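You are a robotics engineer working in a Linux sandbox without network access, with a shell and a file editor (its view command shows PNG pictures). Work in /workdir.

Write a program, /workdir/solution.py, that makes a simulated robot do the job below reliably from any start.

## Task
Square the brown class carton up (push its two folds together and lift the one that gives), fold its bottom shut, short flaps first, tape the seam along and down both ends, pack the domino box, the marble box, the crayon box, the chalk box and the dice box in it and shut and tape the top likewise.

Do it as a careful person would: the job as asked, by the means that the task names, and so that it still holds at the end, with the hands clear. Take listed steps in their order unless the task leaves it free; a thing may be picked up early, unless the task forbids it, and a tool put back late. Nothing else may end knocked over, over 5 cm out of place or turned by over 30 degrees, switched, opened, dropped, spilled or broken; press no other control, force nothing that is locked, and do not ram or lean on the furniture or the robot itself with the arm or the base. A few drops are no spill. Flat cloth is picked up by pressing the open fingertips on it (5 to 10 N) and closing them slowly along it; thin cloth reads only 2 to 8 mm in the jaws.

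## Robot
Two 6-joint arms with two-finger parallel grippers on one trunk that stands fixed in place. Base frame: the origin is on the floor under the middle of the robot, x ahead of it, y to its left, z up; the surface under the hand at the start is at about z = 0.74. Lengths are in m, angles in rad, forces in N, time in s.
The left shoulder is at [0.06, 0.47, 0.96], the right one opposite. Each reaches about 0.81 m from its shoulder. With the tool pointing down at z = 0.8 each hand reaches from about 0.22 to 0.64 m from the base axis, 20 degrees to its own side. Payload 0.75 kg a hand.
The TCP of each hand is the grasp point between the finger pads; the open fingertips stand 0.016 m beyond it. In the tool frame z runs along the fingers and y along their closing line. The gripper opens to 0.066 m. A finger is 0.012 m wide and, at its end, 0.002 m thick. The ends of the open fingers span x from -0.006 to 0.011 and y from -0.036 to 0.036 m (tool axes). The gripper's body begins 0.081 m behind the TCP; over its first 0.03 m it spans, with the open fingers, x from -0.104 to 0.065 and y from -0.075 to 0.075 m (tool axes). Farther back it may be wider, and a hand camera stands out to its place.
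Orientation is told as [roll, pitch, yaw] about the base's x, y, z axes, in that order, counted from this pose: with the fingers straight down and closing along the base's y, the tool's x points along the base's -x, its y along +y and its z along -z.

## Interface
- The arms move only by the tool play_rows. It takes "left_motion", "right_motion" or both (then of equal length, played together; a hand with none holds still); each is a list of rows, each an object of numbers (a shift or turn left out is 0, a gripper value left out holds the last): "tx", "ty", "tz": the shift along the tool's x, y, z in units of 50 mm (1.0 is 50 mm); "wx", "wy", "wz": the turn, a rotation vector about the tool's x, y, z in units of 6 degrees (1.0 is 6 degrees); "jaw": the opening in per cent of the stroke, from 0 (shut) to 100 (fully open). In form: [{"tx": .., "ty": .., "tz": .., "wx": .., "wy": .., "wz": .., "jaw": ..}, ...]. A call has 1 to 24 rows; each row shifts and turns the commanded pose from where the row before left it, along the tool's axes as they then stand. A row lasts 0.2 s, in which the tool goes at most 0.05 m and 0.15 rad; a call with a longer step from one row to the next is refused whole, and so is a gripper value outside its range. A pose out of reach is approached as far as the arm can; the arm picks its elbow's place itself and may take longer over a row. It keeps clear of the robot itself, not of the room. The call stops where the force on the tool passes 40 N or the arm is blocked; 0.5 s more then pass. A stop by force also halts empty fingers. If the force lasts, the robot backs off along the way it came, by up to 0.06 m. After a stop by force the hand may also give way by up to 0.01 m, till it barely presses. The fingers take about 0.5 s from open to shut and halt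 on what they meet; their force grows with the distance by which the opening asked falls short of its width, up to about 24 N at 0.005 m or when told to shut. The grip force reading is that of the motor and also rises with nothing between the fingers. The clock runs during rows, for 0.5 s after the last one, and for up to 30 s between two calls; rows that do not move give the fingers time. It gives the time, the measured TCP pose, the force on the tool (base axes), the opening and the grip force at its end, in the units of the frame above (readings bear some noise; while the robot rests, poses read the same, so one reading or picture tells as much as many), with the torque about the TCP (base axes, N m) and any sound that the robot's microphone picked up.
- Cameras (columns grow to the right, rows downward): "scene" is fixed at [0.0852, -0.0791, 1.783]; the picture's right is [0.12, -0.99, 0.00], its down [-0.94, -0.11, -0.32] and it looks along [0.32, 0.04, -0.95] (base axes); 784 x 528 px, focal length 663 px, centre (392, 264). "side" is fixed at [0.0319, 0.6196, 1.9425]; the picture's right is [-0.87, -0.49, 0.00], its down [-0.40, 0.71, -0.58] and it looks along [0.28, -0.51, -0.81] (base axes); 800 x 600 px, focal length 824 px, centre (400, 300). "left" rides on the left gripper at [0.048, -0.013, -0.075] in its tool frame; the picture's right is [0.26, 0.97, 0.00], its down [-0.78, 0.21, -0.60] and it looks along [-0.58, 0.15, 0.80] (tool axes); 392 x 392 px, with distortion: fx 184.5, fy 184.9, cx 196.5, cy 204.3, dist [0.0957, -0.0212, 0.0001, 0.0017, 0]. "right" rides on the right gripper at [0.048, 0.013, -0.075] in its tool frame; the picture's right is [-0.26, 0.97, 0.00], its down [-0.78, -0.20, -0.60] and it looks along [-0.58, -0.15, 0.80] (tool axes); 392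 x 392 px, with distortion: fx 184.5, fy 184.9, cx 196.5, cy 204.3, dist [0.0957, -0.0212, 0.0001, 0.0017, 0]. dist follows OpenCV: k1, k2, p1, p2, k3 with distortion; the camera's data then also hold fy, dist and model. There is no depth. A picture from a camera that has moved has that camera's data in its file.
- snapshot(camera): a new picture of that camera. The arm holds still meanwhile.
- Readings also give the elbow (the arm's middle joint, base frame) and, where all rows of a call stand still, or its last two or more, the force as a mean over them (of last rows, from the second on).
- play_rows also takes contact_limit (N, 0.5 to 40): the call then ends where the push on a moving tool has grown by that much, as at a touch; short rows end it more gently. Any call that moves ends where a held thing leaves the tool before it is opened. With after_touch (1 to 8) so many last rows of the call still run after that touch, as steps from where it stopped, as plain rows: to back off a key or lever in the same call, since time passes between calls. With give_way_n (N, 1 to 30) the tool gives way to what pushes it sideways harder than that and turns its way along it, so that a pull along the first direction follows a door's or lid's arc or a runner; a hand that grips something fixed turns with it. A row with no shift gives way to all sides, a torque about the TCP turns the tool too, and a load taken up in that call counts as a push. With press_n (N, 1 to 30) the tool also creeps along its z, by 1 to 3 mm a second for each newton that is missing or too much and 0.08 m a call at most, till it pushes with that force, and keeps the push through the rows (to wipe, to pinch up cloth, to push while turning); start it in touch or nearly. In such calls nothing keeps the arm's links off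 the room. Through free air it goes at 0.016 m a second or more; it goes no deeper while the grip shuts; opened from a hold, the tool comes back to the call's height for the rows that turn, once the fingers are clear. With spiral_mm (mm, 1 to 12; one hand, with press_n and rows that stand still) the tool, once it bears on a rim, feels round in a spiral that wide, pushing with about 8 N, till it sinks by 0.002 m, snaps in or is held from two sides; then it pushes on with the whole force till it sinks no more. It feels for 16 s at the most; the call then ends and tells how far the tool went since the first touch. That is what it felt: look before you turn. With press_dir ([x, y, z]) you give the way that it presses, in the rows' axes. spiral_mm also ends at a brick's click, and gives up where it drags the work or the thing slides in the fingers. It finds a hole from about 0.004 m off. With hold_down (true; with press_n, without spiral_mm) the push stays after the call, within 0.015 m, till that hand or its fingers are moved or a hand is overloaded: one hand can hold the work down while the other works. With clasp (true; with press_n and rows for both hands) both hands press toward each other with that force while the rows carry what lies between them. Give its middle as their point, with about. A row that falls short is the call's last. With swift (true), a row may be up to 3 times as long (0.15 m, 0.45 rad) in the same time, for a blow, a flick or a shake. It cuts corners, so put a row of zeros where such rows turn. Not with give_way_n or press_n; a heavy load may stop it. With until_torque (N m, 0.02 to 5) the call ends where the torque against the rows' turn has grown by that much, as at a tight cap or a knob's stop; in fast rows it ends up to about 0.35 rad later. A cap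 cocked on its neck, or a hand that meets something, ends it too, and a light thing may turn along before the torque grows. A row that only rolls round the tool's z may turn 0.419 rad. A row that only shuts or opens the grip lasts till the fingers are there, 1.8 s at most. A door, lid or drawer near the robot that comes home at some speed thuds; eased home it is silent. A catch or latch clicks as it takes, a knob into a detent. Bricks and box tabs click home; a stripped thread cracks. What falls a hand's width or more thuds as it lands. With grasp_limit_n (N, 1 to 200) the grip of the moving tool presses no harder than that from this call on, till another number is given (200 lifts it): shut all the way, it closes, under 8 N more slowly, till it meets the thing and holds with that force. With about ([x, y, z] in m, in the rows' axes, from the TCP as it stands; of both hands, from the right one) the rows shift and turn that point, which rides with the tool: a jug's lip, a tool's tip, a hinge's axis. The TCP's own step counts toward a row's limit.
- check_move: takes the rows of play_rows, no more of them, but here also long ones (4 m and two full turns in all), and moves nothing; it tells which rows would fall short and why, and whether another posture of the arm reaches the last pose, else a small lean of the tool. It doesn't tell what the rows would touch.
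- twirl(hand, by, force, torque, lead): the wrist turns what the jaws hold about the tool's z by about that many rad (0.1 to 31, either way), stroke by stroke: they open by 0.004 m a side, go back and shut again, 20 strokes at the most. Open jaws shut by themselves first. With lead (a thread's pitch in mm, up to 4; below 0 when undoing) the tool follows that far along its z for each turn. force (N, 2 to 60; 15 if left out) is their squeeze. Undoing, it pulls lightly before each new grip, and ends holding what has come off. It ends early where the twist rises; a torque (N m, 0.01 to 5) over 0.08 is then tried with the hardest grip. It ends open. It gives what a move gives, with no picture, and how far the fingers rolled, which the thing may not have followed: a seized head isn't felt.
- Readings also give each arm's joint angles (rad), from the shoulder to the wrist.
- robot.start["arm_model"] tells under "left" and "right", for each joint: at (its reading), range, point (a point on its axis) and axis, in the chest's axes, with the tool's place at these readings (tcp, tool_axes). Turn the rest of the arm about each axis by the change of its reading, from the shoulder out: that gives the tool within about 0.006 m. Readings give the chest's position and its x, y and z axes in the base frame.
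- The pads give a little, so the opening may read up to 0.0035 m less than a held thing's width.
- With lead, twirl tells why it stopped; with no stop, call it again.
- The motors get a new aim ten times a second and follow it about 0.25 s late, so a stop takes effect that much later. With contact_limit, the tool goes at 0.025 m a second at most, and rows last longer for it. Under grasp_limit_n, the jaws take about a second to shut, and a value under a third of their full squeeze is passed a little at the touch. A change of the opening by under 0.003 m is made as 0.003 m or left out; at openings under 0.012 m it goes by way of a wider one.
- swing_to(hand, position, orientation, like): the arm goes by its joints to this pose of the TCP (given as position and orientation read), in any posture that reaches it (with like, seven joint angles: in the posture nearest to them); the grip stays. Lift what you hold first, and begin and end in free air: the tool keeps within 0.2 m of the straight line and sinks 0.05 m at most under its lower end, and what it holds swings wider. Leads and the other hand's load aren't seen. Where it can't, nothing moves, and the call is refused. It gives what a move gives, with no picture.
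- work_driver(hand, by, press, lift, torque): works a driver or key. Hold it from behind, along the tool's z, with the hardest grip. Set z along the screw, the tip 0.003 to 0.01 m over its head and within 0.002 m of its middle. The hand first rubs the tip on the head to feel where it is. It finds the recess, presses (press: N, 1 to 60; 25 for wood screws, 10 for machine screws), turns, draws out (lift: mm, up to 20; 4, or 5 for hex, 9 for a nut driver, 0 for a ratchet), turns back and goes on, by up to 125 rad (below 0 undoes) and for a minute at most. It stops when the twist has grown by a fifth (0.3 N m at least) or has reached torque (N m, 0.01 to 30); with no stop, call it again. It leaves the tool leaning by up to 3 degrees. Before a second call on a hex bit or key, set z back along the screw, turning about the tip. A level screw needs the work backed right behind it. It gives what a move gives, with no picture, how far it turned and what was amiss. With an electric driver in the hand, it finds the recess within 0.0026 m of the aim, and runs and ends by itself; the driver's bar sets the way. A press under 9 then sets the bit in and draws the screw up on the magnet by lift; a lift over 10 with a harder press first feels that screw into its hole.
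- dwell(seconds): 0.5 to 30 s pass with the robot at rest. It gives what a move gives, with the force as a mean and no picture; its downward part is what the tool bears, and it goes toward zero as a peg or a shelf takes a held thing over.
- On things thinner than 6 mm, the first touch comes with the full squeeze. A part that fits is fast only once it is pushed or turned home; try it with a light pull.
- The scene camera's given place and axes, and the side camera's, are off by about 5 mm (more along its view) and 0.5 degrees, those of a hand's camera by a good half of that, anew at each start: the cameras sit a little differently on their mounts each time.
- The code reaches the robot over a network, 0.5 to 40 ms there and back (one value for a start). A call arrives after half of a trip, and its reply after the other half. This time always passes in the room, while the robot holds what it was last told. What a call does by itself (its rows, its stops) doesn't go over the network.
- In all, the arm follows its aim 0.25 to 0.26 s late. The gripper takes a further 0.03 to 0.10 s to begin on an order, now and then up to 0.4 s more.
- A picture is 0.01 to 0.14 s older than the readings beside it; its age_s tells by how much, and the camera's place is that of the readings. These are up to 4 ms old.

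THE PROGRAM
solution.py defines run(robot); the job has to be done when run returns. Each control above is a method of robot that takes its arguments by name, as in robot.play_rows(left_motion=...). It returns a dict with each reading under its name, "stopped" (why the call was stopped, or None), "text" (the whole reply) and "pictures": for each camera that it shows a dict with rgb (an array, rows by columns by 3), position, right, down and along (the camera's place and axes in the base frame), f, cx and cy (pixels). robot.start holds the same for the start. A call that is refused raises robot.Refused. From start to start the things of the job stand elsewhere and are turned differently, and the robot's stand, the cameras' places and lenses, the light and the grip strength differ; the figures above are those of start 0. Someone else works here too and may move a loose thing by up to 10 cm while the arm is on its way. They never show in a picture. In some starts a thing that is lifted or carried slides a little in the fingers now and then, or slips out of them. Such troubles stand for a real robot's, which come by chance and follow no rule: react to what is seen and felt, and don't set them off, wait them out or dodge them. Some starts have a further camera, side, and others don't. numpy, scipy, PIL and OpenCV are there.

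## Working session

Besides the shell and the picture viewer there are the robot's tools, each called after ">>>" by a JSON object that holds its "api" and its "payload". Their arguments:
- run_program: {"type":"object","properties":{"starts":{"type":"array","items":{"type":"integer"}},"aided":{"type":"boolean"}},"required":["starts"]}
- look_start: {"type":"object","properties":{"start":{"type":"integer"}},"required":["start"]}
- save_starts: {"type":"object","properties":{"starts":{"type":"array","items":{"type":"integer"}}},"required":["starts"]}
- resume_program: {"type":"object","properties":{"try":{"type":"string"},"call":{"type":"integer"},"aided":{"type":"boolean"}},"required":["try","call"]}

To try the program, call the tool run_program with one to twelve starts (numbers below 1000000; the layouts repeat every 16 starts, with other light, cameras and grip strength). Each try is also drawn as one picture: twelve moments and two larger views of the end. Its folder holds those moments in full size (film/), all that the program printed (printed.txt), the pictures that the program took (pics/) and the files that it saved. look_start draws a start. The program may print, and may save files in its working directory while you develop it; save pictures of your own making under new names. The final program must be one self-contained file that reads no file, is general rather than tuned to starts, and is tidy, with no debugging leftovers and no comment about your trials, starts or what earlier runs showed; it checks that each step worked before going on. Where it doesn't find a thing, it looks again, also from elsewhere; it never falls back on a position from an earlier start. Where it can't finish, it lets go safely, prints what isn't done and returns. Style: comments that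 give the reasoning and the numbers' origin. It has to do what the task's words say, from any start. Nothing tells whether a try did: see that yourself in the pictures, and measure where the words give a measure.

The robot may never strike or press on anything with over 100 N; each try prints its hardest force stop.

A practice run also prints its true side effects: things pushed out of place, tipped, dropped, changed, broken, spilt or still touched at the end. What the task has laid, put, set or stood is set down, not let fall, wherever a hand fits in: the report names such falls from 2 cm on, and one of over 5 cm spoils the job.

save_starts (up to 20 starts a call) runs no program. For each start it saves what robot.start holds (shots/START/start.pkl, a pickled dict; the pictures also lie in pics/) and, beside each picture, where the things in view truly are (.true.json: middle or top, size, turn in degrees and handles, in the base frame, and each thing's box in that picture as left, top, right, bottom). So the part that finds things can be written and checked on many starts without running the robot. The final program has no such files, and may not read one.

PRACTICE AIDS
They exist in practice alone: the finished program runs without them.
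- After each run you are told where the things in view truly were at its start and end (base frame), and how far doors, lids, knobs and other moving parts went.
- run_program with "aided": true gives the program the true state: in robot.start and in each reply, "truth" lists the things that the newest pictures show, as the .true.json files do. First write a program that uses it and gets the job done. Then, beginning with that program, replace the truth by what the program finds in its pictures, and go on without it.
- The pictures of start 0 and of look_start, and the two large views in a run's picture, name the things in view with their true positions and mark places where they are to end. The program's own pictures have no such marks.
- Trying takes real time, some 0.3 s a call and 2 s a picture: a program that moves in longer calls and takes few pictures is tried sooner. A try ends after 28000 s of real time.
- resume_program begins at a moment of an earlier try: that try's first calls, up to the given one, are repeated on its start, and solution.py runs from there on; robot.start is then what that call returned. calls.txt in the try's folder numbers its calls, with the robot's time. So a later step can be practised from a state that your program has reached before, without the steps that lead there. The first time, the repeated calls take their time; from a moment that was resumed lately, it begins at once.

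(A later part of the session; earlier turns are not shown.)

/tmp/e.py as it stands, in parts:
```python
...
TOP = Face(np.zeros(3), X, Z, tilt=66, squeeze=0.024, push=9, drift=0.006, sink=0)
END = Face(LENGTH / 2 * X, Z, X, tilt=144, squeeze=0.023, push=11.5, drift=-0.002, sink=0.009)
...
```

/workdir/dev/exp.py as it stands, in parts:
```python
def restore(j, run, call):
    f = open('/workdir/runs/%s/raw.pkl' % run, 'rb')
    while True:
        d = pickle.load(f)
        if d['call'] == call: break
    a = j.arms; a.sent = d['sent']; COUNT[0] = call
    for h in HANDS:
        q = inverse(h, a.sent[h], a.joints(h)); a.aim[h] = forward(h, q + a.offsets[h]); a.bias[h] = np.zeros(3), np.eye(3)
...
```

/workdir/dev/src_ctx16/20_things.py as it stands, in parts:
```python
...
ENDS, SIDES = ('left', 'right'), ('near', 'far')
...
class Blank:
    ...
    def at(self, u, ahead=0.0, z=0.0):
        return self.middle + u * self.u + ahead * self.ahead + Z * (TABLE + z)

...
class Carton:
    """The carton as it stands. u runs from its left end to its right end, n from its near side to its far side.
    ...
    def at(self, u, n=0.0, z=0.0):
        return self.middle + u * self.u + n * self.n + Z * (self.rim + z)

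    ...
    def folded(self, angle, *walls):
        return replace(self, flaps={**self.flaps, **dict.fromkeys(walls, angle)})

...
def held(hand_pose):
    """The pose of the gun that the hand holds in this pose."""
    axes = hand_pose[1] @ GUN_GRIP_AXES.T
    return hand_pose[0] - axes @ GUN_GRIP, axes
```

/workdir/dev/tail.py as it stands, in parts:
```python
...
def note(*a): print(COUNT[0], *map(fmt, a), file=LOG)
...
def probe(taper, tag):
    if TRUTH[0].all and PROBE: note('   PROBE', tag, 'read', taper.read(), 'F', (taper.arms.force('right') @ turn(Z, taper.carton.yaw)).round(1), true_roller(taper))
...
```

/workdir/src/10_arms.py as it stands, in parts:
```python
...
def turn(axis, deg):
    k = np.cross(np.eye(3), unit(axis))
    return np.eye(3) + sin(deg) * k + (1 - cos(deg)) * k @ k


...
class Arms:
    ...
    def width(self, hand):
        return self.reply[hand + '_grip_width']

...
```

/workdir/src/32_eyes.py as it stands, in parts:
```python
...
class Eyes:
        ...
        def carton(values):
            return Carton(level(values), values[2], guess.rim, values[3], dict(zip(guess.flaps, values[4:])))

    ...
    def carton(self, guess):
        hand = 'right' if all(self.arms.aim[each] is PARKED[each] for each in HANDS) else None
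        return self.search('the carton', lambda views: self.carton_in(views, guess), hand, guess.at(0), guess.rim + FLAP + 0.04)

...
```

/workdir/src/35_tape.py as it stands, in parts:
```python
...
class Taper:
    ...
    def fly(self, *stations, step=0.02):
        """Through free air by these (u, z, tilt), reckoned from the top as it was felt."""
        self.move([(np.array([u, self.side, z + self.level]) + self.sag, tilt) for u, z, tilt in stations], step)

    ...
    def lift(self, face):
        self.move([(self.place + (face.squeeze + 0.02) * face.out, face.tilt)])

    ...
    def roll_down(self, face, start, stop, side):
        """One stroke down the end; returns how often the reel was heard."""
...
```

```bash
cd /workdir; cat src/10_arms.py; cat dev/tail.py; cat dev/build.py
```

```text
# ---------------------------------------------------------------- geometry
# Lengths are in m and angles in degrees, except for joints (rad). A pose is (TCP, tool axes as columns).
X, Y, Z = np.eye(3)
HANDS = ('left', 'right')
TABLE = 0.74
TIP = 0.016          # the fingertips stand this far beyond the TCP
STROKE = 0.066       # the widest opening
FULL_GRIP = 200      # the grasp limit that means none


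class Snag(Exception):
    """A step cannot be planned or did not go as planned."""


def sin(deg):
    return np.sin(np.radians(deg))


def cos(deg):
    return np.cos(np.radians(deg))


def unit(v):
    return np.asarray(v, float) / np.linalg.norm(v)


def way(deg):
    """The level direction at this bearing from the base's x."""
    return np.array([cos(deg), sin(deg), 0.0])


def bearing(v):
    return np.degrees(np.arctan2(v[1], v[0]))


def level(v):
    return np.array([v[0], v[1], 0.0])


def near_angle(deg, ref, period=360):
    return ref + (deg - ref + period / 2) % period - period / 2


def turn(axis, deg):
    k = np.cross(np.eye(3), unit(axis))
    return np.eye(3) + sin(deg) * k + (1 - cos(deg)) * k @ k


CUBE = np.array(list(itertools.product((-0.5, 0.5), repeat=3)))
CIRCLE = np.array([way(deg) for deg in range(0, 360, 30)])


def cuboid(middle, yaw, size):
    return middle + (CUBE * size) @ turn(Z, yaw).T


def lean(toward, deg):
    """The tool's z when the hand's body leans this way from upright."""
    return -Z * cos(deg) - unit(toward) * sin(deg)


def frame(z, x):
    """Tool axes with this z, and x (the hand camera's side) as near to the given way as can be."""
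    z = unit(z)
    x = unit(x - z * (z @ x))
    return np.column_stack([x, np.cross(z, x), z])


def tip_at(point, axes, side=0.0):
    """The pose that puts a fingertip, `side` from the middle along the tool's y, at this point."""
    return point - axes[:, 2] * TIP - axes[:, 1] * side, axes


def shifted(pose, by):
    return pose[0] + by, pose[1]


def backed(pose, by):
    return shifted(pose, -by * pose[1][:, 2])


def between(a, b, part):
    twist = Rotation.from_matrix(a[1].T @ b[1]).as_rotvec()
    return a[0] + (b[0] - a[0]) * part, a[1] @ Rotation.from_rotvec(twist * part).as_matrix()


def rows_needed(a, b, step):
    """A row turns by 4 rad for each metre of its step, and stays under the robot's limit of 0.15 rad."""
    angle = np.arccos(np.clip((np.trace(a[1].T @ b[1]) - 1) / 2, -1, 1))
    return int(max(1, np.ceil(np.linalg.norm(b[0] - a[0]) / step), np.ceil(angle / np.clip(4 * step, 0.05, 0.14))))


# ---------------------------------------------------------------- the arm's kinematics
# Link lengths and joint ranges as robot.start["arm_model"] gives them; the third of the seven joints is fixed.
SHOULDER = {'left': np.array([0.06, 0.47, 0.96]), 'right': np.array([0.06, -0.47, 0.96])}
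MIRROR = {'left': -1.0, 'right': 1.0}
ELBOW = np.array([0.06, 0.0, 0.3])
UPPER_ARM, FOREARM, WRIST_TO_TCP = np.linalg.norm(ELBOW), 0.3, 0.2
ELBOW_SET = np.arctan2(ELBOW[0], ELBOW[2])
JOINT_LOW = np.array([-3.054, -1.815, 0.035, -3.054, -1.8326, -3.054])
JOINT_HIGH = np.array([3.054, 1.2217, 3.1067, 3.054, 2.199, 3.054])
TOOL_IN_WRIST = np.array([[0, 0, 1.0], [0, 1, 0], [-1, 0, 0]])
TOOL_DOWN = np.diag([-1.0, 1, -1])


def spin(axis, rad):
    c, s, i, j = np.cos(rad), np.sin(rad), (axis + 1) % 3, (axis + 2) % 3
    m = np.eye(3)
    m[i, i], m[i, j], m[j, i], m[j, j] = c, -s, s, c
    return m


def forward(hand, q):
    s = MIRROR[hand]
    upper = spin(2, s * q[0]) @ spin(1, q[1])
    fore = upper @ spin(1, q[2] - np.pi / 2)
    axes = fore @ spin(0, s * q[3]) @ spin(1, q[4]) @ spin(0, s * q[5]) @ TOOL_IN_WRIST
    return SHOULDER[hand] + upper @ ELBOW + fore[:, 0] * FOREARM + axes[:, 2] * WRIST_TO_TCP, axes


def inverse(hand, pose, near=None):
    """The joints for a pose, whatever their ranges, or None. The wrist can take a pose in two ways: the one nearer
    to `near` is given, or else the usual one, unless the wrist is nearly straight and would be wound up twice."""
    s, d = MIRROR[hand], pose[0] - pose[1][:, 2] * WRIST_TO_TCP - SHOULDER[hand]
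    far = np.linalg.norm(d)
    if not 0.05 < far < UPPER_ARM + FOREARM - 0.001:
        return None
    yaw = np.arctan2(d[1], d[0])
    pitch = np.arctan2(np.hypot(d[0], d[1]), d[2]) - ELBOW_SET - np.arccos(
        (UPPER_ARM ** 2 + far ** 2 - FOREARM ** 2) / (2 * UPPER_ARM * far))
    bend = np.pi + ELBOW_SET - np.arccos((UPPER_ARM ** 2 + FOREARM ** 2 - far ** 2) / (2 * UPPER_ARM * FOREARM))
    m = (spin(2, yaw) @ spin(1, pitch + bend - np.pi / 2)).T @ pose[1] @ TOOL_IN_WRIST.T
    both = [np.array([s * yaw, pitch, bend, s * np.arctan2(k * m[1, 0], -k * m[2, 0]),
                      k * np.arccos(np.clip(m[0, 0], -1, 1)), s * np.arctan2(k * m[0, 1], k * m[0, 2])]) for k in (1, -1)]
    if near is None:
        return both[bool(both[0][4] < 0.8 and abs(both[0][3]) + abs(both[0][5]) > 4.4)]
    return min((near_angle(q, near, 2 * np.pi) for q in both), key=lambda q: np.abs(q - near).sum())


def reach(hand, poses, least_bend=0.25):
    """The room (m) that is left to the arm along these poses: to full stretch, to being folded up against its own
    shoulder, to the joints' ends and to a straight wrist (0.1 rad counts as 0.02 m). Below zero, it cannot do them."""
    room, q = 1.0, None
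    for pose in poses:
        far = np.linalg.norm(pose[0] - pose[1][:, 2] * WRIST_TO_TCP - SHOULDER[hand])
        room = min(room, 0.602 - far, far - 0.145)
        q = inverse(hand, pose, q)
        if q is not None:
            room = min(room, 0.2 * min((q - JOINT_LOW).min(), (JOINT_HIGH - q).min(), abs(q[4]) - least_bend))
    return room


def hand_points(pose, opening):
    """Points on the hull of the gripper: fingers, rail, both cameras and wrist housing (sizes from its data sheet)."""
    w, rail = opening / 2, 0.075
    finger = [(x * back / 0.08, w + 0.002 + 0.45 * back, TIP - back) for back in (0, 0.015, 0.03, 0.045, 0.06, 0.08) for x in (-0.018, 0.018)]
    half = finger + [(0.025, rail, -0.083), (-0.025, rail, -0.083), (0.025, rail, -0.11), (-0.025, rail, -0.11),
                     (0.062, 0.02, -0.072), (0.062, 0.02, -0.11), (-0.06, 0.022, -0.085), (-0.104, 0.022, -0.088),
                     (-0.104, 0.022, -0.125), (0.03, 0.03, -0.16), (-0.03, 0.03, -0.16), (0.03, 0.03, -0.22), (-0.03, 0.03, -0.22)]
    return pose[0] + np.vstack([half, np.multiply(half, (1, -1, 1))]) @ pose[1].T


class Arms:
    """Moves the two arms. The joints are soft, so each hand has an aim (where the tool is to be) and a bias
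    (how far beyond the aim the motors are sent), which grows with what the readings show to be missing.
    All poses are true ones, in which the joints' offsets are allowed for, except for what is read and sent."""

    def __init__(self, robot):
        self.robot, self.reply, self.sounds = robot, robot.start, []
        self.sent, self.aim, self.bias = {}, {}, {}
        self.squeeze = FULL_GRIP
        self.offsets = {hand: np.zeros(6) for hand in HANDS}
        for hand in HANDS:
            self.sent[hand] = self.read_pose(hand)
            self.yield_up(hand)

    def read_pose(self, hand):
        axes = Rotation.from_euler('xyz', self.reply[hand + '_orientation']).as_matrix() @ TOOL_DOWN
        return np.array(self.reply[hand + '_position']), axes

    def joints(self, hand):
        return np.array(self.reply[hand + '_joint angles'])[[0, 1, 3, 4, 5, 6]] + self.offsets[hand]

    def pose(self, hand):
        return forward(hand, self.joints(hand))

    def force(self, hand):
        return np.array(self.reply[hand + '_contact_force'])

    def width(self, hand):
        return self.reply[hand + '_grip_width']

    def missing(self, hand):
        return self.aim[hand][0] - self.pose(hand)[0]

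    def call(self, name, **arguments):
        try:
            reply = getattr(self.robot, name)(**arguments)
        except self.robot.Refused as refusal:
            raise Snag(str(refusal)) from refusal
        if 'left_position' in reply:
            self.reply = reply
        for line in reply['text'].splitlines():
            if line.startswith('heard:'):
                self.sounds += [word.strip() for word in line[len('heard:'):].split(',')]
        return reply

    def wait(self, seconds):
        self.call('dwell', seconds=seconds)

    def yield_up(self, hand):
        """Aim at where the tool is: the next move takes the load off it."""
        self.aim[hand], self.bias[hand] = self.pose(hand), (np.zeros(3), np.eye(3))

    def posture(self, hand, pose, near):
        """The joints for the pose with the bias on it, or with as much of the bias as the arm can reach."""
        shift, twist = self.bias[hand]
        full = pose[0] + shift, twist @ pose[1]
        for part in (1, 0.75, 0.5, 0.25, 0):
            joints = inverse(hand, between(pose, full, part), near)
            if joints is not None:
                return joints
        raise Snag(f'the {hand} arm does not reach {pose[0].round(2)}')

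    def follow(self, paths, jaws=None, step=0.03, **options):
        """Take each hand through its poses (the same number for both), in straight lines of `step` a row."""
        rows, last, joints = {hand: [] for hand in paths}, dict(self.sent), {hand: self.joints(hand) for hand in paths}
        for poses in zip(*paths.values()):
            joints = {hand: self.posture(hand, pose, joints[hand]) for hand, pose in zip(paths, poses)}
            goals = {hand: forward(hand, np.clip(joints[hand] - self.offsets[hand], JOINT_LOW + 0.01, JOINT_HIGH - 0.01)) for hand in paths}
            count = max(rows_needed(last[hand], goal, step) for hand, goal in goals.items())
            for hand, goal in goals.items():
                rows[hand] += [between(last[hand], goal, (i + 1) / count) for i in range(count)]
                last[hand] = goal
        for first in range(0, len(next(iter(rows.values()))), 24):
            self.play({hand: rows[hand][first:first + 24] for hand in paths}, jaws or {}, options)
        for hand in paths:
            self.aim[hand] = paths[hand][-1]

    def play(self, rows, jaws, options):
        motions, ends = {}, {}
        for hand, poses in rows.items():
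            motion = motions[hand + '_motion'] = []
            for (p0, r0), (p1, r1) in zip([self.sent[hand]] + poses, poses):
                twist = Rotation.from_matrix(r0.T @ r1).as_rotvec(degrees=True) / 6
                motion.append(dict(zip(('tx', 'ty', 'tz', 'wx', 'wy', 'wz'), map(float, [*r0.T @ (p1 - p0) / 0.05, *twist]))))
            if hand in jaws:
                motion[0]['jaw'] = float(jaws[hand])
            ends[hand] = poses[-1]
        reply = self.call('play_rows', **motions, **options)
        self.sent.update(ends)
        short = [hand for hand in rows if hand + ' hand out of reach' in reply['text']]
        if reply['stopped'] or short:
            # The robot then counts on from where the tool is; after a stop it does so for both hands.
            for hand in HANDS if reply['stopped'] else short:
                self.sent[hand] = self.read_pose(hand)
                self.yield_up(hand)
            raise Snag(reply['stopped'] or f'the {short[0]} arm fell short of its pose')

    def go(self, hand, pose, jaw=None, **options):
        self.follow({hand: [pose]}, None if jaw is None else {hand: jaw}, **options)

    def shift(self, hand, by, **options):
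        self.go(hand, shifted(self.aim[hand], by), **options)

    def grip(self, jaws, newtons=FULL_GRIP):
        options, self.squeeze = {'grasp_limit_n': newtons} if newtons != self.squeeze else {}, newtons
        self.follow({hand: [self.aim[hand]] for hand in jaws}, jaws, **options)

    def let_go(self, jaws):
        """Take the load off first, or the hands would spring away as the fingers open; but keep what makes up for
        the arm's own sag, or they would drop onto the table."""
        for hand in jaws:
            lift = np.clip(self.bias[hand][0][2], 0, 0.012)
            self.aim[hand], self.bias[hand] = self.pose(hand), (lift * Z, np.eye(3))
        self.follow({hand: [self.aim[hand]] for hand in jaws}, step=0.01)
        try:
            self.grip(jaws)
        except Snag:        # a jolt has stopped the call, and with it the fingers
            self.grip(jaws)

    def correct(self, hand, free=None, gain=0.8, limit=0.045):
        """Add what is missing to the bias, but not along `free`, the way in which the hand bears on something."""
        shift, twist = self.bias[hand]
        error = self.missing(hand)
        if free is not None:
            error = error - free * (free @ error)
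        shift = shift + gain * error
        off = Rotation.from_matrix(self.aim[hand][1] @ self.pose(hand)[1].T).as_rotvec()
        twist = (Rotation.from_rotvec(gain * off) * Rotation.from_matrix(twist)).as_rotvec()
        self.bias[hand] = (shift * min(1, limit / (np.linalg.norm(shift) + 1e-9)),
                           Rotation.from_rotvec(twist * min(1, 0.12 / (np.linalg.norm(twist) + 1e-9))).as_matrix())
        return np.linalg.norm(error)

    def settle(self, *hands, tolerance=0.003, rounds=4, free=None, limit=0.045):
        """Creep onto the aim. Returns how far the worse hand still is from it."""
        for done in range(rounds + 1):
            before = dict(self.bias)
            error = max([self.correct(hand, free, limit=limit) for hand in hands])
            if error < tolerance or done == rounds:
                self.bias = before
                return error
            self.follow({hand: [self.aim[hand]] for hand in hands}, step=0.01)

    def track(self, poses_at, values, pieces=1, step=0.012, free=None, limit=0.045):
        """Follow {hand: pose} = poses_at(value) through the values under load, correcting after each piece."""
        for piece in np.array_split(np.asarray(values, float), pieces):
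            poses = [poses_at(value) for value in piece]
            self.follow({hand: [p[hand] for p in poses] for hand in poses[0]}, step=step)
            for hand in poses[0]:
                self.correct(hand, free, limit=limit)

    def press(self, hand, newtons, limit=0.055):
        """Send the hand on downward until it reads this force; a stretched arm gives about 2 mm a newton."""
        for _ in range(7):
            lack = newtons - self.force(hand)[2]
            shift, twist = self.bias[hand]
            if self.missing(hand)[2] > 0.015:
                raise Snag(f'there is nothing under the {hand} hand to press on')
            if lack < 1 or shift[2] <= -limit:
                return
            self.bias[hand] = shift - Z * min(0.0018 * lack, 0.012), twist
            self.go(hand, self.aim[hand], step=0.006)

    def touch_down(self, *hands):
        """Sink onto what is just below. Friction in the joints is steady on the way, so a rise in force is the touch."""
        self.follow({hand: [shifted(self.aim[hand], -0.006 * Z)] for hand in hands}, step=0.006)
        free = {hand: self.force(hand)[2] for hand in hands}
< truncated lines 329-338 >
...ount = int(np.ceil(max(np.abs(end - start).max() for start, end in ways.values()) / 0.11)) + 1
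        paths = {hand: [] for hand in ways}
        for (hand, (start, end)), part in itertools.product(ways.items(), np.arange(1, count + 1) / count):
            pose = forward(hand, start + (end - start) * part)
            raised = shifted(pose, Z * max(0, between(forward(hand, start), forward(hand, end), part)[0][2] - pose[0][2]))
            paths[hand].append(raised if reach(hand, [raised]) > 0 else pose)
        self.follow(paths, jaws, step)

    def swing(self, hand, joints):
        """Returns whether the robot has found a way to this posture."""
        joints = joints - self.offsets[hand]
        position, axes = forward(hand, joints)
        try:
            self.call('swing_to', hand=hand, position=position.tolist(), like=np.insert(joints, 2, 0).tolist(),
                      orientation=Rotation.from_matrix(axes @ TOOL_DOWN).as_euler('xyz').tolist())
        except Snag:
            return False
        self.sent[hand] = position, axes
        return True

    def travel(self, goals, jaws=None, step=0.045):
        """Through free air. Rows lose their way where the wrist is straight, so the arm swings across that."""
        ways = {}
        for hand, goal in goals.items():
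            self.bias[hand], offsets = (np.zeros(3), np.eye(3)), self.offsets[hand]
            start, end = inverse(hand, self.sent[hand], self.joints(hand) - offsets), inverse(hand, goal)
            if end is None:
                raise Snag(f'the {hand} arm does not reach {goal[0].round(2)}')
            start = self.joints(hand) if start is None else start + offsets
            if (start - offsets)[4] * (end - offsets)[4] < 0:
                parts = (abs(start - offsets)[4] + np.array([-0.2, 0.2])) / abs(end - start)[4]
                before, beyond = start + np.outer(parts.clip(0, 1), end - start)
                self.glide({hand: (start, before)}, jaws, step)
                start = beyond if self.swing(hand, beyond) else before
            ways[hand] = start, end
        self.glide(ways, jaws, step)
        self.aim.update(goals)


# ================================================================ development only
import os, pickle, time, traceback
np.set_printoptions(precision=3, suppress=True, linewidth=200)
LOG = open('log.txt', 'w', buffering=1)
COUNT = [0]; RAW = open('raw.pkl', 'wb')
def fmt(a):
    if isinstance(a, (float, np.floating)): return '%.3f' % a
    if isinstance(a, Carton): return 'C(%.3f,%.3f y%.1f c%.0f %s)' % (*a.middle[:2], a.yaw, a.corner, ' '.join('%s%.0f' % (k[0].upper(), v) for k, v in a.flaps.items()))
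    if isinstance(a, Clasp): return 'K(%s p%d g%d c%d)' % (a.out[:2].round(), a.pitch, a.give, a.camera)
    if isinstance(a, dict): return fmt(tuple(a.values()))
    if isinstance(a, Blank): return 'B(%.3f,%.3f y%.1f c%.0f)' % (*a.middle[:2], a.yaw, a.corner)
    if isinstance(a, tuple): return '(' + ' '.join(map(fmt, a)) + ')'
    return str(a)
def note(*a): print(COUNT[0], *map(fmt, a), file=LOG)
_call = Arms.call
def call(self, name, **k):
    try: reply = _call(self, name, **k)
    finally: COUNT[0] += 1
    if name == 'snapshot':
        LASTSHOT[0] = reply; os.makedirs('shots', exist_ok=True); p = reply['pictures'][k['camera']]
        cv2.imwrite('shots/%04d_%s.jpg' % (COUNT[0], k['camera']), p['rgb'][..., ::-1], [cv2.IMWRITE_JPEG_QUALITY, 97])
        pickle.dump(dict(picture={a: b for a, b in p.items() if a != 'rgb'}, truth=reply.get('truth'), joints={h: self.joints(h) for h in HANDS}, offsets=self.offsets), open('shots/%04d.pkl' % COUNT[0], 'wb'))
    for l in reply['text'].split('\n'):
        if not l.startswith(('left_', 'right_', 'chest', 'time_s', 'taken', 'left joints allow', 'right joints allow', 'stops so far')) and l: note('  !!', l[:200])
    return reply
Arms.call = call
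_follow = Arms.follow
def follow(self, paths, *a, **k):
    try: _follow(self, paths, *a, **k)
    finally:
        pickle.dump(dict(call=COUNT[0], sent=dict(self.sent), offsets=self.offsets, reply={k: v for k, v in self.reply.items() if k.startswith(('left_', 'right_'))}), RAW); RAW.flush()
        for h in paths:
            p = self.pose(h); note('    ~', h[0], 't=%.1f' % self.reply['time_s'], 'at', p[0], 'miss', ((paths[h][-1][0] - p[0]) * 1000).round().astype(int), 'rot', Rotation.from_matrix(paths[h][-1][1] @ p[1].T).as_rotvec(degrees=True).round().astype(int),
                 'bias', (self.bias[h][0] * 1000).round().astype(int), 'F', self.force(h).round().astype(int), 'w %.4f' % self.width(h), 'q', self.joints(h).round(1))
Arms.follow = follow
Job.note = staticmethod(note)

class Truth:
    "what the truth lists of the newest pictures say"
    def __init__(s, arms): s.arms = arms; s.all = {}; s.take(arms.reply)
    def take(s, r):
        new = {t['name'].replace('brown class carton ', ''): t for t in r.get('truth') or []}; s.all.update(new); return new
    def look(s, cams=('scene', 'side', 'right', 'left'), tag=None):
        T = {}; pics = {}
        for c in cams:
            if c != cams[0] and len(cams) > 1 and (tag in ('blank', 'goods') or sum('flap' in k for k in T) >= 5 and any('wall' in k for k in T)): break
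            try: r = s.arms.call('snapshot', camera=c)
            except Snag: continue
            T.update(s.take(r)); pics[c] = r['pictures'][c]
        if False:
            os.makedirs('looks', exist_ok=True)
            pickle.dump(dict(truth=T, pictures={k: {a: b for a, b in p.items() if a != 'rgb'} for k, p in pics.items()}, call=COUNT[0], tag=tag,
                             poses={h: s.arms.pose(h) for h in HANDS}, widths={h: s.arms.width(h) for h in HANDS}), open('looks/%d.pkl' % COUNT[0], 'wb'))
        return T
    @staticmethod
    def walls(T):
        "centre of each wall and the carton's own axes u (left->right wall) and a (to the top flaps)"
        W = {}; u = a = d = None
        for w in ('front', 'back', 'left', 'right'):
            for e, sg in (('bottom', 1), ('top', -1)):
                t = T.get(f'{w} {e} flap')
                if t:
                    ax = np.array(t['axis'])
                    if w == 'front': u = -sg * ax
                    if w == 'back': u = sg * ax
                    if w == 'left': d = sg * ax
                    if w == 'right': d = -sg * ax
            t = T.get(w + ' wall')
            if t: a = -np.array(t['axis'])
        if a is None and u is not None and d is not None: a = unit(np.cross(d, u))
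        if a is None: return None
        for w in ('front', 'back', 'left', 'right'):
            for e, sg in (('bottom', 1), ('top', -1)):
                t = T.get(f'{w} {e} flap')
                if t: W[w] = np.array(t['pivot']) + sg * a * (0.0505 if w in ('front', 'back') else 0.047)
            t = T.get(w + ' wall')
            if t: W[w] = np.array(t['centre'])
        th = [t['now'] if w != 'back' else 180 - t['now'] for w in ('left', 'right', 'back') for t in [T.get(w + ' wall')] if t]
        th = np.mean(th) if th else np.degrees(np.arccos(np.clip(unit(u) @ unit(d), -1, 1)))
        if 'left' in W and 'right' in W: u = W['right'] - W['left']
        if u is None: u = turn(a, th) @ d
        u = unit(u); d = turn(a, -th) @ u
        off = dict(front=-WIDTH / 2 * d, back=WIDTH / 2 * d, left=-LENGTH / 2 * u, right=LENGTH / 2 * u)
        return np.mean([W[w] - off[w] for w in W], axis=0), u, d, a, th
    def state(s, T, guess=None):
        got = s.walls(T)
        if got is None:
            t, i = T.get('brown class carton'), T.get('inside')
            if not t and not i: return None
            u = way((t or i)['yaw']); th = getattr(guess, 'corner', 90.0)
            if (t['tilt'] < 45) if t else isinstance(guess, Blank):
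                return Blank(level(t['centre'] if t else np.array(i['top']) + 0.0445 * np.cross(Z, u)), bearing(u), th)
            if not t or guess is None: return None
            if u @ way(-45) < 0: u = -u
            d = turn(Z, th) @ u; m = min((level(t['centre']) + k * WIDTH / 2 * d for k in (1, -1)), key=lambda m: np.linalg.norm(m - guess.middle))
            return Carton(m, bearing(u), t['centre'][2] + WALL / 2, th + 0.001, dict.fromkeys(ENDS + SIDES, np.nan))
        m, u, d, a, th = got
        if abs(a[2]) < 0.7: return Blank(level(m - WIDTH / 2 * d), bearing(u), th)
        e = 'bottom' if a[2] < 0 else 'top'; names = dict(left='left', right='right', near='front', far='back')
        if np.cross(u, d)[2] < 0: d = -d; th = 180 - th; names.update(near='back', far='front')
        if u @ way(-45) < 0: u = -u; names = dict(left='right', right='left', near=names['far'], far=names['near'])
        return Carton(level(m), bearing(u), m[2] + WALL / 2, th, {k: T.get(f'{w} {e} flap', {}).get('now', np.nan) for k, w in names.items()})

def trail(e): return ' < '.join('%s:%d' % (f.name, f.lineno) for f in traceback.extract_tb(e.__traceback__)[::-1] if f.name not in ('follow', 'play', 'go', 'persist'))
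def check(self, tag):
    if os.environ.get('DRY') or tag != 'snag': return
    T = TRUTH[0].look(('scene',), tag=tag); a = self.arms
    try: c = TRUTH[0].state(T, self.carton or self.blank)
    except Exception: c = None
    note('==', tag, 't=%.0f' % a.reply['time_s'], c,
         *['%s miss %s F %s w %.4f' % (h[0], (a.missing(h) * 1000).round().astype(int), a.force(h).round().astype(int), a.width(h)) for h in HANDS if np.linalg.norm(a.aim[h][0] - PARKED[h][0]) > 0.02])
Job.check = check
_fits = Eyes.fits
def fits(self, views, thing, share):
    got = _fits(self, views, thing, share); T = TRUTH[0].take(LASTSHOT[0]) if LASTSHOT[0] else {}
    try: c = TRUTH[0].walls(T) and TRUTH[0].state(T, thing)
    except Exception: c = None
    if c and type(c) is type(thing): note('      truth', c, 'err', ((thing.middle - c.middle)[:2] * 1000).round(), '%.1f' % near_angle(thing.yaw - c.yaw, 0, 180))
    return got
Eyes.fits = fits
LASTSHOT = [None]
TRUTH = [None]

def run(robot):
    job = Job(robot); TRUTH[0] = Truth(job.arms); first = 0
    def state():
        return dict(job={k: (type(v).__name__, v) for k, v in vars(job).items() if k not in ('arms', 'eyes')}, arms={k: v for k, v in vars(job.arms).items() if k not in ('robot', 'reply')},
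                    eyes={k: v for k, v in vars(job.eyes).items() if k not in ('arms', 'things', 'latest')}, reply={k: v for k, v in job.arms.reply.items() if k != 'pictures'}, count=COUNT[0], all=TRUTH[0].all)
    class P(pickle.Pickler):
        def persistent_id(s, o): return (type(o).__name__, vars(o)) if type(o).__name__ in ('Block', 'Blank', 'Carton', 'Gun', 'Camera') else None
    class U(pickle.Unpickler):
        def persistent_load(s, p): o = object.__new__(globals()[p[0]]); vars(o).update(p[1]); return o
    if RESUME:
        first = RESUME[1]; d = U(open('/workdir/runs/%s/state/%d.pkl' % RESUME, 'rb')).load()
        vars(job).update({k: v[1] for k, v in d['job'].items()}); vars(job.arms).update(d['arms']); vars(job.eyes).update(d['eyes']); job.eyes.things = job.things; job.arms.reply = d['reply'] if 'left_position' not in robot.start else robot.start; job.arms.aim.update({h: PARKED[h] for h in HANDS if np.allclose(job.arms.aim[h][0], PARKED[h][0])}); COUNT[0] = d['count']; TRUTH[0].all = d['all']
    os.makedirs('state', exist_ok=True)
    for i, step in list(enumerate([(s, eval('lambda: '+s,dict(globals(),j=job))) for s in STEPS.split(';')] if STEPS else job.steps()))[0 if STEPS else first:LAST]:
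        P(open('state/%d.pkl' % i, 'wb')).dump(state()); note('#### step', i, step[0], 't=%.0f' % job.arms.reply['time_s']); t0 = time.process_time()
        try:
            if STEPS: step[1]()
            elif not job.persist(*step): raise Snag('given up')
        except Exception as e:
            note('FAILED', repr(e), ' < '.join('%s:%d' % (f.name, f.lineno) for f in traceback.extract_tb(e.__traceback__)[::-1])); print('failed', i, repr(e)); return
    P(open('state/%d.pkl' % (i + 1), 'wb')).dump(state()); note('#### end', i + 1)


def true_gun(g, guess):
    "axes of the gun from its centre, handle, yaw and tilt"
    e = np.array(g['centre']) - np.array(g['handles'][0])
    def res(v):
        A = Rotation.from_rotvec(v).as_matrix() @ guess
        return np.r_[(A @ (0.0934, 0.017, 0) - e) / 0.0005, (np.degrees(np.arccos(A[2, 2])) - g['tilt']) / 0.3, near_angle(bearing(A[:, 0]) - g['yaw'], 0) / 0.3 * 0.3, v / 0.3]
    s = least_squares(res, np.zeros(3)); A = Rotation.from_rotvec(s.x).as_matrix() @ guess
    return np.array(g['handles'][0]) - A @ GUN_HANDLE, A, np.degrees(guess.T @ s.x).round(1), s.cost

def true_roller(taper):
    T = TRUTH[0].look(['side'], tag=None); g = T.get('blue tape gun')
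    if not g or not g.get('handles'): T = TRUTH[0].look(['scene']); g = T.get('blue tape gun')
    if not g or not g.get('handles'): return 'unseen'
    c = TRUTH[0].state(T, taper.carton) or taper.carton; A = turn(Z, c.yaw)
    p, R, off, cost = true_gun(g, held(taper.arms.pose('right'))[1]); R = A.T @ R
    return 'true %s tilt %.0f twist/swivel/rock %s axis %s cost %.1f' % ((p - c.at(0)) @ A, np.degrees(np.arctan2(-R[2, 0], R[0, 0])), off, R[:, 2].round(2), cost)



def probe(taper, tag):
    if TRUTH[0].all and PROBE: note('   PROBE', tag, 'read', taper.read(), 'F', (taper.arms.force('right') @ turn(Z, taper.carton.yaw)).round(1), true_roller(taper))
PROBE = True

def in_hand(j, tag, cam='right'):
    "the gun's true pose against the one reckoned from the joints, and its roller on the carton"
    T = TRUTH[0].look([cam]); g = T.get('blue tape gun')
    if not g or not g.get('handles'): return note('GUN', tag, 'unseen')
    a = j.arms; p0, R0 = held(a.pose('right')); p, R, off, cost = true_gun(g, R0); c = j.carton; A = turn(Z, c.yaw)
    note('GUN', tag, 'twist/swivel/pry', off, 'grip', ((p + R @ GUN_GRIP - p0 - R0 @ GUN_GRIP) @ R0 * 1000).round(), 'true', ((p - c.at(0)) @ A * 1000).round(), 'read', ((p0 - c.at(0)) @ A * 1000).round(),
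         'axis', (A.T @ R[:, 2]).round(2), 'F', (a.force('right') @ A).round(1), 'w %.1f' % (1000 * a.width('right')), 'ff %.0f' % a.reply['right_finger_force'], a.sounds)
# build.py [run step] [-l last] : src/*.py + dev/tail.py -> solution.py ; prints the call to resume from
import sys,glob,re
a=sys.argv[1:]; last=None
if '-l' in a: i=a.index('-l'); last=int(a[i+1]); del a[i:i+2]
res=None; steps=None
if '-s' in a: i=a.index('-s'); steps=a[i+1]; del a[i:i+2]
if a:
    run=sorted(glob.glob('/workdir/runs/'+a[0]+'*'))[-1].split('/')[-1]; res=(run,int(a[1]))
    for l in open(f'/workdir/runs/{run}/log.txt'):
        if re.match(r'\d+ #### (step|end) %s\b'%a[1],l): print('resume',run,'call',l.split()[0])
s=''.join(open(f).read() for f in sorted(glob.glob('/workdir/src/*.py')))+open('/workdir/dev/tail.py').read()+(open('/workdir/dev/exp.py').read() if steps else '')+f'\nRESUME={res!r}\nLAST={last!r}\nSTEPS={steps!r}\n'
open('/workdir/solution.py','w').write(s); compile(s,'solution.py','exec')
```

```bash
cd /workdir; cat dev/probes.py; cat dev/bites.py; python3 dev/bites.py 111 | cut -c1-170
```

```text
import glob,re,sys,numpy as np
np.set_printoptions(precision=1,suppress=True,linewidth=200)
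num=lambda s:[float(x) for x in re.findall(r'-?\d+\.?\d*',s)]
for tag in 'top','topend','bite','foot':
    print(tag,'  n: read | true | true-read(u,n,z) | twist swivel rock | axis z')
    for d in [d for a in sys.argv[1:] for d in sorted(glob.glob(f'runs/{a}*'))]:
        R=[num(l) for l in open(d+'/log.txt') if f'PROBE {tag} ' in l and 'unseen' not in l]
        R=np.array([r for r in R if r[-1]<3])
        if len(R): print('  ',d[5:].replace('_start','/'),len(R),'true n',(R[:,8]*1e3).round().astype(int),'dn',((R[:,8]-R[:,2])*1e3).round().astype(int),'du,dz',((R[:,[7,9]]-R[:,[1,3]])*1e3).mean(0),'rot',R[:,11:14].mean(0),'ax',R[:,16].mean().round(2))
import glob,re,sys
num=lambda s:[float(x) for x in re.findall(r'-?\d+\.?\d*',s)]
for d in [d for a in sys.argv[1:] for d in sorted(glob.glob(f'runs/{a}_*'))]:
    out=[];cur=None;side=0
    for l in open(d+'/log.txt'):
        w=l.split()
        if len(w)<2: continue
        if w[1]=='seam': side,lev=float(w[2]),float(w[3]); out.append('|')
        if w[1]=='bite': v=num(l); cur=[v[3],v[4],v[5]-lev,v[7],int(v[6]),0,[]]; out.append(cur)
        if w[1]=='end' and cur and w[0].isdigit(): v=num(l); cur[5]=int(v[5]); cur[6].append(v[6])
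        if w[1]=='taped' and len(num(l))==7: v=num(l); out.append(''.join('x' if a>v[4]+.1 else '.' for a in v[1:4]))
    print(d[5:].replace('_start','/'),*[o if isinstance(o,str) else 'u%.0f n%.0f z%.0f F%.0f/%.0f r%d%d;'%(o[0]*1e3,o[1]*1e3,o[2]*1e3,o[3],min(o[6] or [0]),o[4],o[5]) for o in out])
111/17 | u123 n13 z-6 F11/6 r11; u121 n23 z-8 F10/6 r12; xxx | u124 n13 z-8 F8/6 r12; u124 n25 z-6 F10/7 r12; xxx | u123 n7 z-13 F11/4 r12; u125 n24 z-3 F11/4 r24; xxx | 
111/18 | u135 n8 z-10 F10/6 r13; xxx | u140 n14 z-9 F9/6 r13; xxx | u125 n13 z5 F11/8 r00; u128 n25 z-7 F11/5 r00; u129 n9 z-6 F11/5 r25; xxx | u133 n11 z-9 F11/4 r13; xx
111/22 | u129 n13 z-6 F11/6 r13; xxx | u133 n14 z-6 F10/6 r13; xxx | u127 n20 z-16 F11/6 r13; xxx | u132 n12 z-8 F12/4 r13; xxx
111/23 | u129 n12 z-8 F10/4 r13; xxx | u121 n13 z-5 F8/4 r12; u116 n26 z-9 F9/6 r11; u113 n13 z-8 F10/6 r00; u111 n-1 z-9 F11/7 r00;
111/25 | u128 n12 z-8 F11/6 r13; xxx | u132 n14 z-7 F9/4 r13; xxx | u127 n13 z8 F16/16 r00; u130 n19 z-12 F3/5 r13; xxx | u135 n12 z-8 F8/5 r14; xxx
111/28 | u133 n12 z7 F10/3 r00; u131 n28 z6 F13/12 r00; u134 n9 z-22 F12/6 r12; u132 n-5 z-22 F12/6 r12; xxx | u135 n14 z-6 F10/6 r13; xxx | u123 n14 z17 F13/10 r22; u129
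111/3 | u125 n11 z-7 F8/4 r11;
111/5 | u118 n11 z-6 F8/4 r22; u121 n22 z-8 F12/6 r12; xxx | u116 n11 z-6 F7/4 r22; u123 n23 z-9 F9/6 r11; u122 n10 z-9 F10/7 r12; xxx | u129 n10 z7 F16/13 r00; u120 n18 
```

```bash
cd /workdir; grep -E " (bite|end|PROBE|seam|missed|SNAG|!!)" runs/111_start3/log.txt | awk '$1>=425 && $1<=470' | cut -c1-190; echo; grep -E "~ r" runs/111_start3/log.txt | awk '$1>=448 && $1<=467' | cut -c1-170
```

```text
425    PROBE top read [-0.017  0.016  0.014] F [-2.4  1.9  9.7] true [-0.019  0.002  0.013] tilt 65 twist/swivel/rock [-1.4 -1.4  0.7] axis [ 0.03 -1.    0.02] cost 0.4
428   !! heard: rip
430   !! heard: rip
432   !! heard: rip
434   !! heard: rip
436   !! heard: rip
438    PROBE topend read [0.089 0.019 0.013] F [-2.3  1.   9.8] true [0.086 0.003 0.014] tilt 65 twist/swivel/rock [-1.6 -1.9  0.3] axis [ 0.03 -1.    0.02] cost 0.4
440   !! heard: rip
444 seam 0.011 0.001
451   !! heard: rip
452    bite 0.023 -0.002 [ 0.125  0.011 -0.006] 1 [ 8.232  3.2   -4.3  ] 0.223
453    PROBE bite read [ 0.125  0.011 -0.006] F [ 8.2  3.2 -4.3] true [ 0.135 -0.009 -0.021] tilt 139 twist/swivel/rock [-1.8 -3.2  4. ] axis [ 0.05 -1.    0.02] cost 1.3
454    end -0.010 [ 0.121  0.012 -0.01 ] 1 [ 7.357  1.599 -5.1  ] 0.226
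455    end -0.012 [ 0.121  0.012 -0.012] 1 [ 5.818  0.773 -3.3  ] 0.226
456    end -0.018 [ 0.12   0.012 -0.018] 1 [ 7.363  0.959 -3.6  ] 0.226
457    end -0.020 [ 0.121  0.013 -0.02 ] 1 [ 4.886  0.233 -2.8  ] 0.226
458    end -0.025 [ 0.12   0.013 -0.025] 1 [ 4.897  0.733 -2.3  ] 0.226
459    end -0.032 [ 0.119  0.012 -0.032] 1 [ 5.28  -0.076 -2.8  ] 0.226
460    end -0.038 [ 0.119  0.012 -0.038] 1 [ 4.353  0.525 -2.5  ] 0.226
461    end -0.044 [ 0.118  0.013 -0.044] 1 [ 6.094 -0.334 -3.2  ] 0.226
462    PROBE foot read [ 0.118  0.013 -0.044] F [ 6.1 -0.3 -3.2] true [ 0.137 -0.03  -0.063] tilt 136 twist/swivel/rock [-8.  -9.4  5.1] axis [ 0.21 -0.98 -0.02] cost 0.4
463   !! heard: snap
466   !! heard: thud
466   !! stopped in row 4 (right hand): the held thing left the tool; the commanded pose is now the measured one
466 SNAG shut the bottom and tape one half of it stopped in row 4 (right hand): the held thing left the tool; the commanded pose is now the measured one move:1251 < fly:1255 < end:1382 < tap

448     ~ r t=748.7 at [ 0.579 -0.409  1.009] miss [-1  2 20] rot [ 0 -2 -1] bias [0 0 0] F [ 4  0 -5] w 0.0217 q [-0.2  0.6  1.3  1.1  1.5 -0.7]
449     ~ r t=749.6 at [ 0.57  -0.4    1.008] miss [-1  3 20] rot [ 0 -2 -1] bias [0 0 0] F [ 4 -1 -4] w 0.0217 q [-0.2  0.5  1.4  1.1  1.5 -0.7]
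450     ~ r t=750.5 at [ 0.564 -0.398  1.01 ] miss [-4 13 19] rot [ 0 -1  0] bias [0 0 0] F [ 6 -4 -4] w 0.0220 q [-0.2  0.5  1.4  1.1  1.4 -0.8]
451     ~ r t=751.2 at [ 0.559 -0.398  1.011] miss [-6 20 17] rot [1 0 1] bias [0 0 0] F [ 7 -4 -4] w 0.0220 q [-0.2  0.5  1.5  1.1  1.4 -0.8]
452     ~ r t=752.0 at [ 0.558 -0.395  1.011] miss [-6 21 17] rot [1 0 1] bias [0 0 0] F [ 8 -4 -4] w 0.0223 q [-0.2  0.5  1.5  1.1  1.4 -0.8]
454     ~ r t=752.7 at [ 0.556 -0.392  1.008] miss [-4 17 15] rot [1 0 0] bias [0 0 0] F [ 6 -5 -5] w 0.0226 q [-0.2  0.5  1.5  1.2  1.4 -0.8]
455     ~ r t=753.4 at [ 0.556 -0.391  1.006] miss [-4 17 11] rot [1 1 0] bias [0 0 0] F [ 4 -4 -3] w 0.0226 q [-0.2  0.5  1.5  1.2  1.4 -0.8]
456     ~ r t=754.2 at [ 0.555 -0.391  1.001] miss [-3 17 10] rot [1 1 0] bias [0 0 0] F [ 5 -5 -4] w 0.0226 q [-0.2  0.5  1.5  1.2  1.4 -0.8]
457     ~ r t=754.9 at [ 0.555 -0.39   1.   ] miss [-4 16  5] rot [1 1 0] bias [0 0 0] F [ 3 -4 -3] w 0.0226 q [-0.2  0.5  1.5  1.2  1.4 -0.8]
458     ~ r t=755.6 at [ 0.554 -0.389  0.996] miss [-4 16  3] rot [1 2 0] bias [0 0 0] F [ 4 -3 -2] w 0.0226 q [-0.2  0.5  1.5  1.2  1.4 -0.9]
459     ~ r t=756.3 at [ 0.553 -0.389  0.99 ] miss [-4 17  3] rot [1 2 0] bias [0 0 0] F [ 3 -4 -3] w 0.0226 q [-0.2  0.5  1.5  1.2  1.4 -0.9]
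460     ~ r t=757.1 at [ 0.552 -0.389  0.985] miss [-4 18  2] rot [1 2 0] bias [0 0 0] F [ 3 -3 -2] w 0.0226 q [-0.2  0.5  1.5  1.2  1.4 -0.9]
461     ~ r t=757.8 at [ 0.551 -0.388  0.979] miss [-4 19  2] rot [1 2 1] bias [0 0 0] F [ 4 -5 -3] w 0.0226 q [-0.2  0.5  1.6  1.2  1.3 -0.9]
463     ~ r t=759.1 at [ 0.571 -0.403  0.975] miss [2 0 6] rot [0 0 0] bias [0 0 0] F [-4  1 -4] w 0.0226 q [-0.2  0.6  1.4  1.2  1.4 -0.9]
465     ~ r t=766.6 at [ 0.548 -0.38   1.076] miss [-4  3 18] rot [ 0 -2  0] bias [0 0 0] F [ 4  0 -4] w 0.0223 q [-0.1  0.2  1.5  0.8  1.2 -0.8]
466     ~ r t=768.2 at [ 0.528 -0.356  1.128] miss [-21  26  54] rot [-7 -7  0] bias [0 0 0] F [0 1 0] w 0.0000 q [ 0.   0.1  1.4  0.7  1.2 -0.7]
```

```bash
cd /workdir; ls dev; grep -n "^END\|^TOP" dev/src_ctx1[56]/35_tape.py; grep -rhn "END = \|END_TILT\|tilt=1[0-9][0-9]" runs/*/solution.py 2>/dev/null | sed 's/^[0-9]*://' | sort | uniq -c | sort -rn | head -20; ls runs/111_start3
```

```text
CAL.pkl
__pycache__
approach.py
bites.py
bn.py
bot.py
build.py
cal0.pkl
cal0.py
cal1.py
cal2.pkl
cal2.py
cal3.py
cal4.py
cal5.py
cal6.pkl
cal6.py
cal7.py
cal8.py
cam.py
clasp1.py
clasp2.py
clasp3.py
clasp4.py
col0.py
col1.py
core.py
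ct1.py
data.pkl
data1.py
dry.py
dry2.py
ed.py
endr.py
exp.py
ff.py
fo.py
gripf.py
gun.py
gun0.py
gun1.py
gunlooks.py
kin.py
kq.py
layouts.json
lg.sh
lk.py
mont.py
mv.sh
near1.py
nf.py
off.py
ov1.py
pack1.py
pack2.py
park_test.py
pk.py
probes.py
push.py
reach_end.py
sn.sh
sq.py
src_ctx10
src_ctx11
src_ctx12
src_ctx13
src_ctx14
src_ctx15
src_ctx16
src_ctx8
src_ctx9
st.py
sur1.py
t1.py
t2.py
t3.py
t4.py
t5.py
tail.py
tops.py
tp.py
tp2.py
views.py
vis0.py
vs.py
vt.py
dev/src_ctx15/35_tape.py:20:TOP, END = Face(np.zeros(3), X, Z, 66, 0.024, 0.008), Face(LENGTH / 2 * X, Z, X, 135, 0.021, -0.005)
dev/src_ctx16/35_tape.py:20:TOP, END = Face(np.zeros(3), X, Z, 66, 0.024, 0.008), Face(LENGTH / 2 * X, Z, X, 144, 0.023, -0.005)
     26 TOP, END = Face(np.zeros(3), X, Z, 66, 0.024, 0.008), Face(LENGTH / 2 * X, Z, X, 135, 0.021, -0.005)
     21 TOP, END = Face(np.zeros(3), X, Z, 66, 0.024, 0.008), Face(LENGTH / 2 * X, Z, X, 110, 0.024, -0.007, 0.018)
     14 TOP, END = Face(np.zeros(3), X, Z, 66, 0.024, 0.008), Face(LENGTH / 2 * X, Z, X, 144, 0.023, -0.005)
      8 END = Face(LENGTH / 2 * X, Z, X, tilt=144, squeeze=0.023, push=11.5, drift=-0.002, sink=0.009)
calls.txt
film
film.png
log.txt
pics
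printed.txt
raw.pkl
shots
solution.py
state
```

```bash
cd /workdir; grep -n "^def " dev/exp.py; sed -n 1,40p dev/exp.py | cut -c1-220; ls *.md notes* 2>/dev/null
```

```text
2:def restore(j, run, call):
10:def exp1(j, run, call):
13:def exp2(j):
16:def exp3(j):

def restore(j, run, call):
    f = open('/workdir/runs/%s/raw.pkl' % run, 'rb')
    while True:
        d = pickle.load(f)
        if d['call'] == call: break
    a = j.arms; a.sent = d['sent']; COUNT[0] = call
    for h in HANDS:
        q = inverse(h, a.sent[h], a.joints(h)); a.aim[h] = forward(h, q + a.offsets[h]); a.bias[h] = np.zeros(3), np.eye(3)
def exp1(j, run, call):
    restore(j, run, call); [j.arms.sent.update({h: j.arms.read_pose(h)}) for h in HANDS]; j.gun = None; j.carton = j.carton.folded(90, *ENDS, *SIDES); j.come_away(); j.carton = j.eyes.carton(j.carton)
    j.persist('gun', j.ready_gun)
def exp2(j):
    j.gun_home = Gun(j.gun_home.handle + (0.07, -0.03, 0), 15); j.persist('gun', j.return_gun)

def exp3(j):
    a = j.arms; j.park(); j.park(); j.find_gun(); goal = Gun(j.gun.handle, j.gun.yaw - 50)
    def track(poses_at, values, **k):
        for v in values:
            a.go('right', poses_at(v)['right'], step=0.012); g = TRUTH[0].look(['right']).get('blue tape gun') or TRUTH[0].look(['scene']).get('blue tape gun')
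            if g and g.get('handles'):
                e = np.array(g['centre']) - g['handles'][0]; A = turn(Z, goal.yaw)
                note('GUN', v, 'e', e @ A, 'slope %.0f' % np.degrees(np.arctan2(-e[2], (e @ A)[0])), 'handle-tcp', (g['handles'][0] - a.pose('right')[0]) @ A, g['yaw'], g['tilt'], 'F', (a.force('right') @ A).round(), 'w 
    a.track = track; j.lay_gun(goal); j.find_gun()
```

```bash
cd /workdir; grep -E "C\(" runs/111_start3/log.txt | awk '$1>=300 && $1<=444' | tail -3 | cut -c1-200; grep -E "~ r" runs/111_start3/log.txt | awk '$1>=441 && $1<=447' | cut -c1-170; sed -n 440,448p runs/111_start3/calls.txt | cut -c1-120; grep -n "seam " runs/111_start{5,17,23}/log.txt
```

```text
382       truth C(0.349,-0.164 y-51.7 c88 L90 R90 N52 F90) err [ 6. -4.] 0.3
406 fit C(0.355,-0.169 y-51.9 c90 L90 R90 N90 F90) 0.728 0.017
406       truth C(0.349,-0.164 y-51.7 c88 L90 R90 N90 F90) err [ 5. -4.] -0.2
441     ~ r t=738.7 at [ 0.413 -0.207  1.133] miss [  2  -2 -10] rot [ 0  1 -1] bias [0 0 0] F [ 1  2 10] w 0.0217 q [ 0.8 -0.2  1.8 -0.6  0.8  0.2]
442     ~ r t=739.4 at [ 0.422 -0.22   1.127] miss [-1  4 -4] rot [0 0 0] bias [0 0 0] F [ 1 -1 -3] w 0.0220 q [ 0.8 -0.2  1.8 -0.5  0.8  0.2]
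443     ~ r t=740.1 at [ 0.426 -0.226  1.122] miss [0 3 1] rot [ 0 -1  1] bias [0 0 0] F [ 0  0 -2] w 0.0217 q [ 0.7 -0.2  1.8 -0.5  0.8  0.1]
444     ~ r t=741.5 at [ 0.425 -0.227  1.161] miss [2 4 6] rot [-1 -1  1] bias [0 0 0] F [-2 -2 -6] w 0.0217 q [ 0.7 -0.2  1.7 -0.4  0.9  0.1]
445     ~ r t=743.6 at [ 0.506 -0.335  1.175] miss [1 5 7] rot [ 0 -1  0] bias [0 0 0] F [-2  0 -6] w 0.0217 q [ 0.1 -0.   1.4  0.5  1.2 -0.6]
446     ~ r t=746.9 at [ 0.58  -0.421  1.023] miss [ 2 -1  9] rot [ 0 -1 -1] bias [0 0 0] F [-3  1 -4] w 0.0217 q [-0.3  0.6  1.3  1.1  1.5 -0.7]
447     ~ r t=747.6 at [ 0.582 -0.421  1.02 ] miss [3 2 9] rot [ 0 -1 -1] bias [0 0 0] F [-3  2 -4] w 0.0217 q [-0.3  0.6  1.2  1.1  1.5 -0.7]
440 738.0 s play_rows
441 738.7 s play_rows
442 739.4 s play_rows
443 740.1 s play_rows
444 741.5 s play_rows
445 743.6 s play_rows
446 746.9 s play_rows
447 747.6 s play_rows
448 748.7 s play_rows
runs/111_start5/log.txt:707:509 seam 0.011 0.002
runs/111_start5/log.txt:1009:674 seam 0.011 0.003
runs/111_start5/log.txt:1752:1201 seam 0.011 -0.001
runs/111_start5/log.txt:2044:1407 seam 0.011 -0.000
runs/111_start5/log.txt:2320:1562 seam 0.011 -0.001
runs/111_start17/log.txt:506:372 seam 0.011 -0.000
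runs/111_start17/log.txt:800:535 seam 0.011 0.002
runs/111_start17/log.txt:1563:1085 seam 0.011 -0.002
runs/111_start17/log.txt:1873:1264 seam 0.011 -0.003
runs/111_start23/log.txt:397:294 seam 0.011 0.003
runs/111_start23/log.txt:619:420 seam 0.011 0.000
```

```bash
cd /workdir; cat >> dev/exp.py <<'E'

def exp4(j, run, call, tilts, asides=(0,), **kw):
    import re
    restore(j, run, call); L = [l for l in open('/workdir/runs/%s/log.txt' % run) if l.split()[0].isdigit() and int(l.split()[0]) <= call]
    num = lambda s: [float(x) for x in re.findall(r'-?\d+\.?\d*', s)]
    v = num([l for l in L if ' fit C(' in l][-1]); j.carton = Carton(np.array([v[1], v[2], 0]), v[3], j.carton.rim).folded(90, *ENDS, *SIDES)
    v = num([l for l in L if ' seam ' in l][-1])
    t = object.__new__(Taper); t.arms, t.carton, t.top, t.handle, t.side, t.level, t.ripped_at = j.arms, j.carton, replace(TOP), j.arms.width('right'), v[1], v[2], 0
    t.place, t.tilt = (held(j.arms.aim['right'])[0] - j.carton.at(0)) @ turn(Z, j.carton.yaw), 66; t.sag = Z * 0.008
    note('seam', t.side, t.level)
    for tilt, aside in zip(tilts, itertools.cycle(asides)):
        face = replace(END, tilt=tilt, **kw)
        t.fly((0.17, 0.05, 95))
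        try: t.roll_down(face, *j.stroke, t.side + aside)
        except Miss as m: note('   missed', m)
        t.lift(face); t.fly((0.175, -0.015, 112), step=0.004); probe(t, 'after')
E
python3 dev/build.py 111_start3 4 -s "exp4(j,'111_start3',444,(158,158,158))"
```

```text
resume 111_start3 call 256
```

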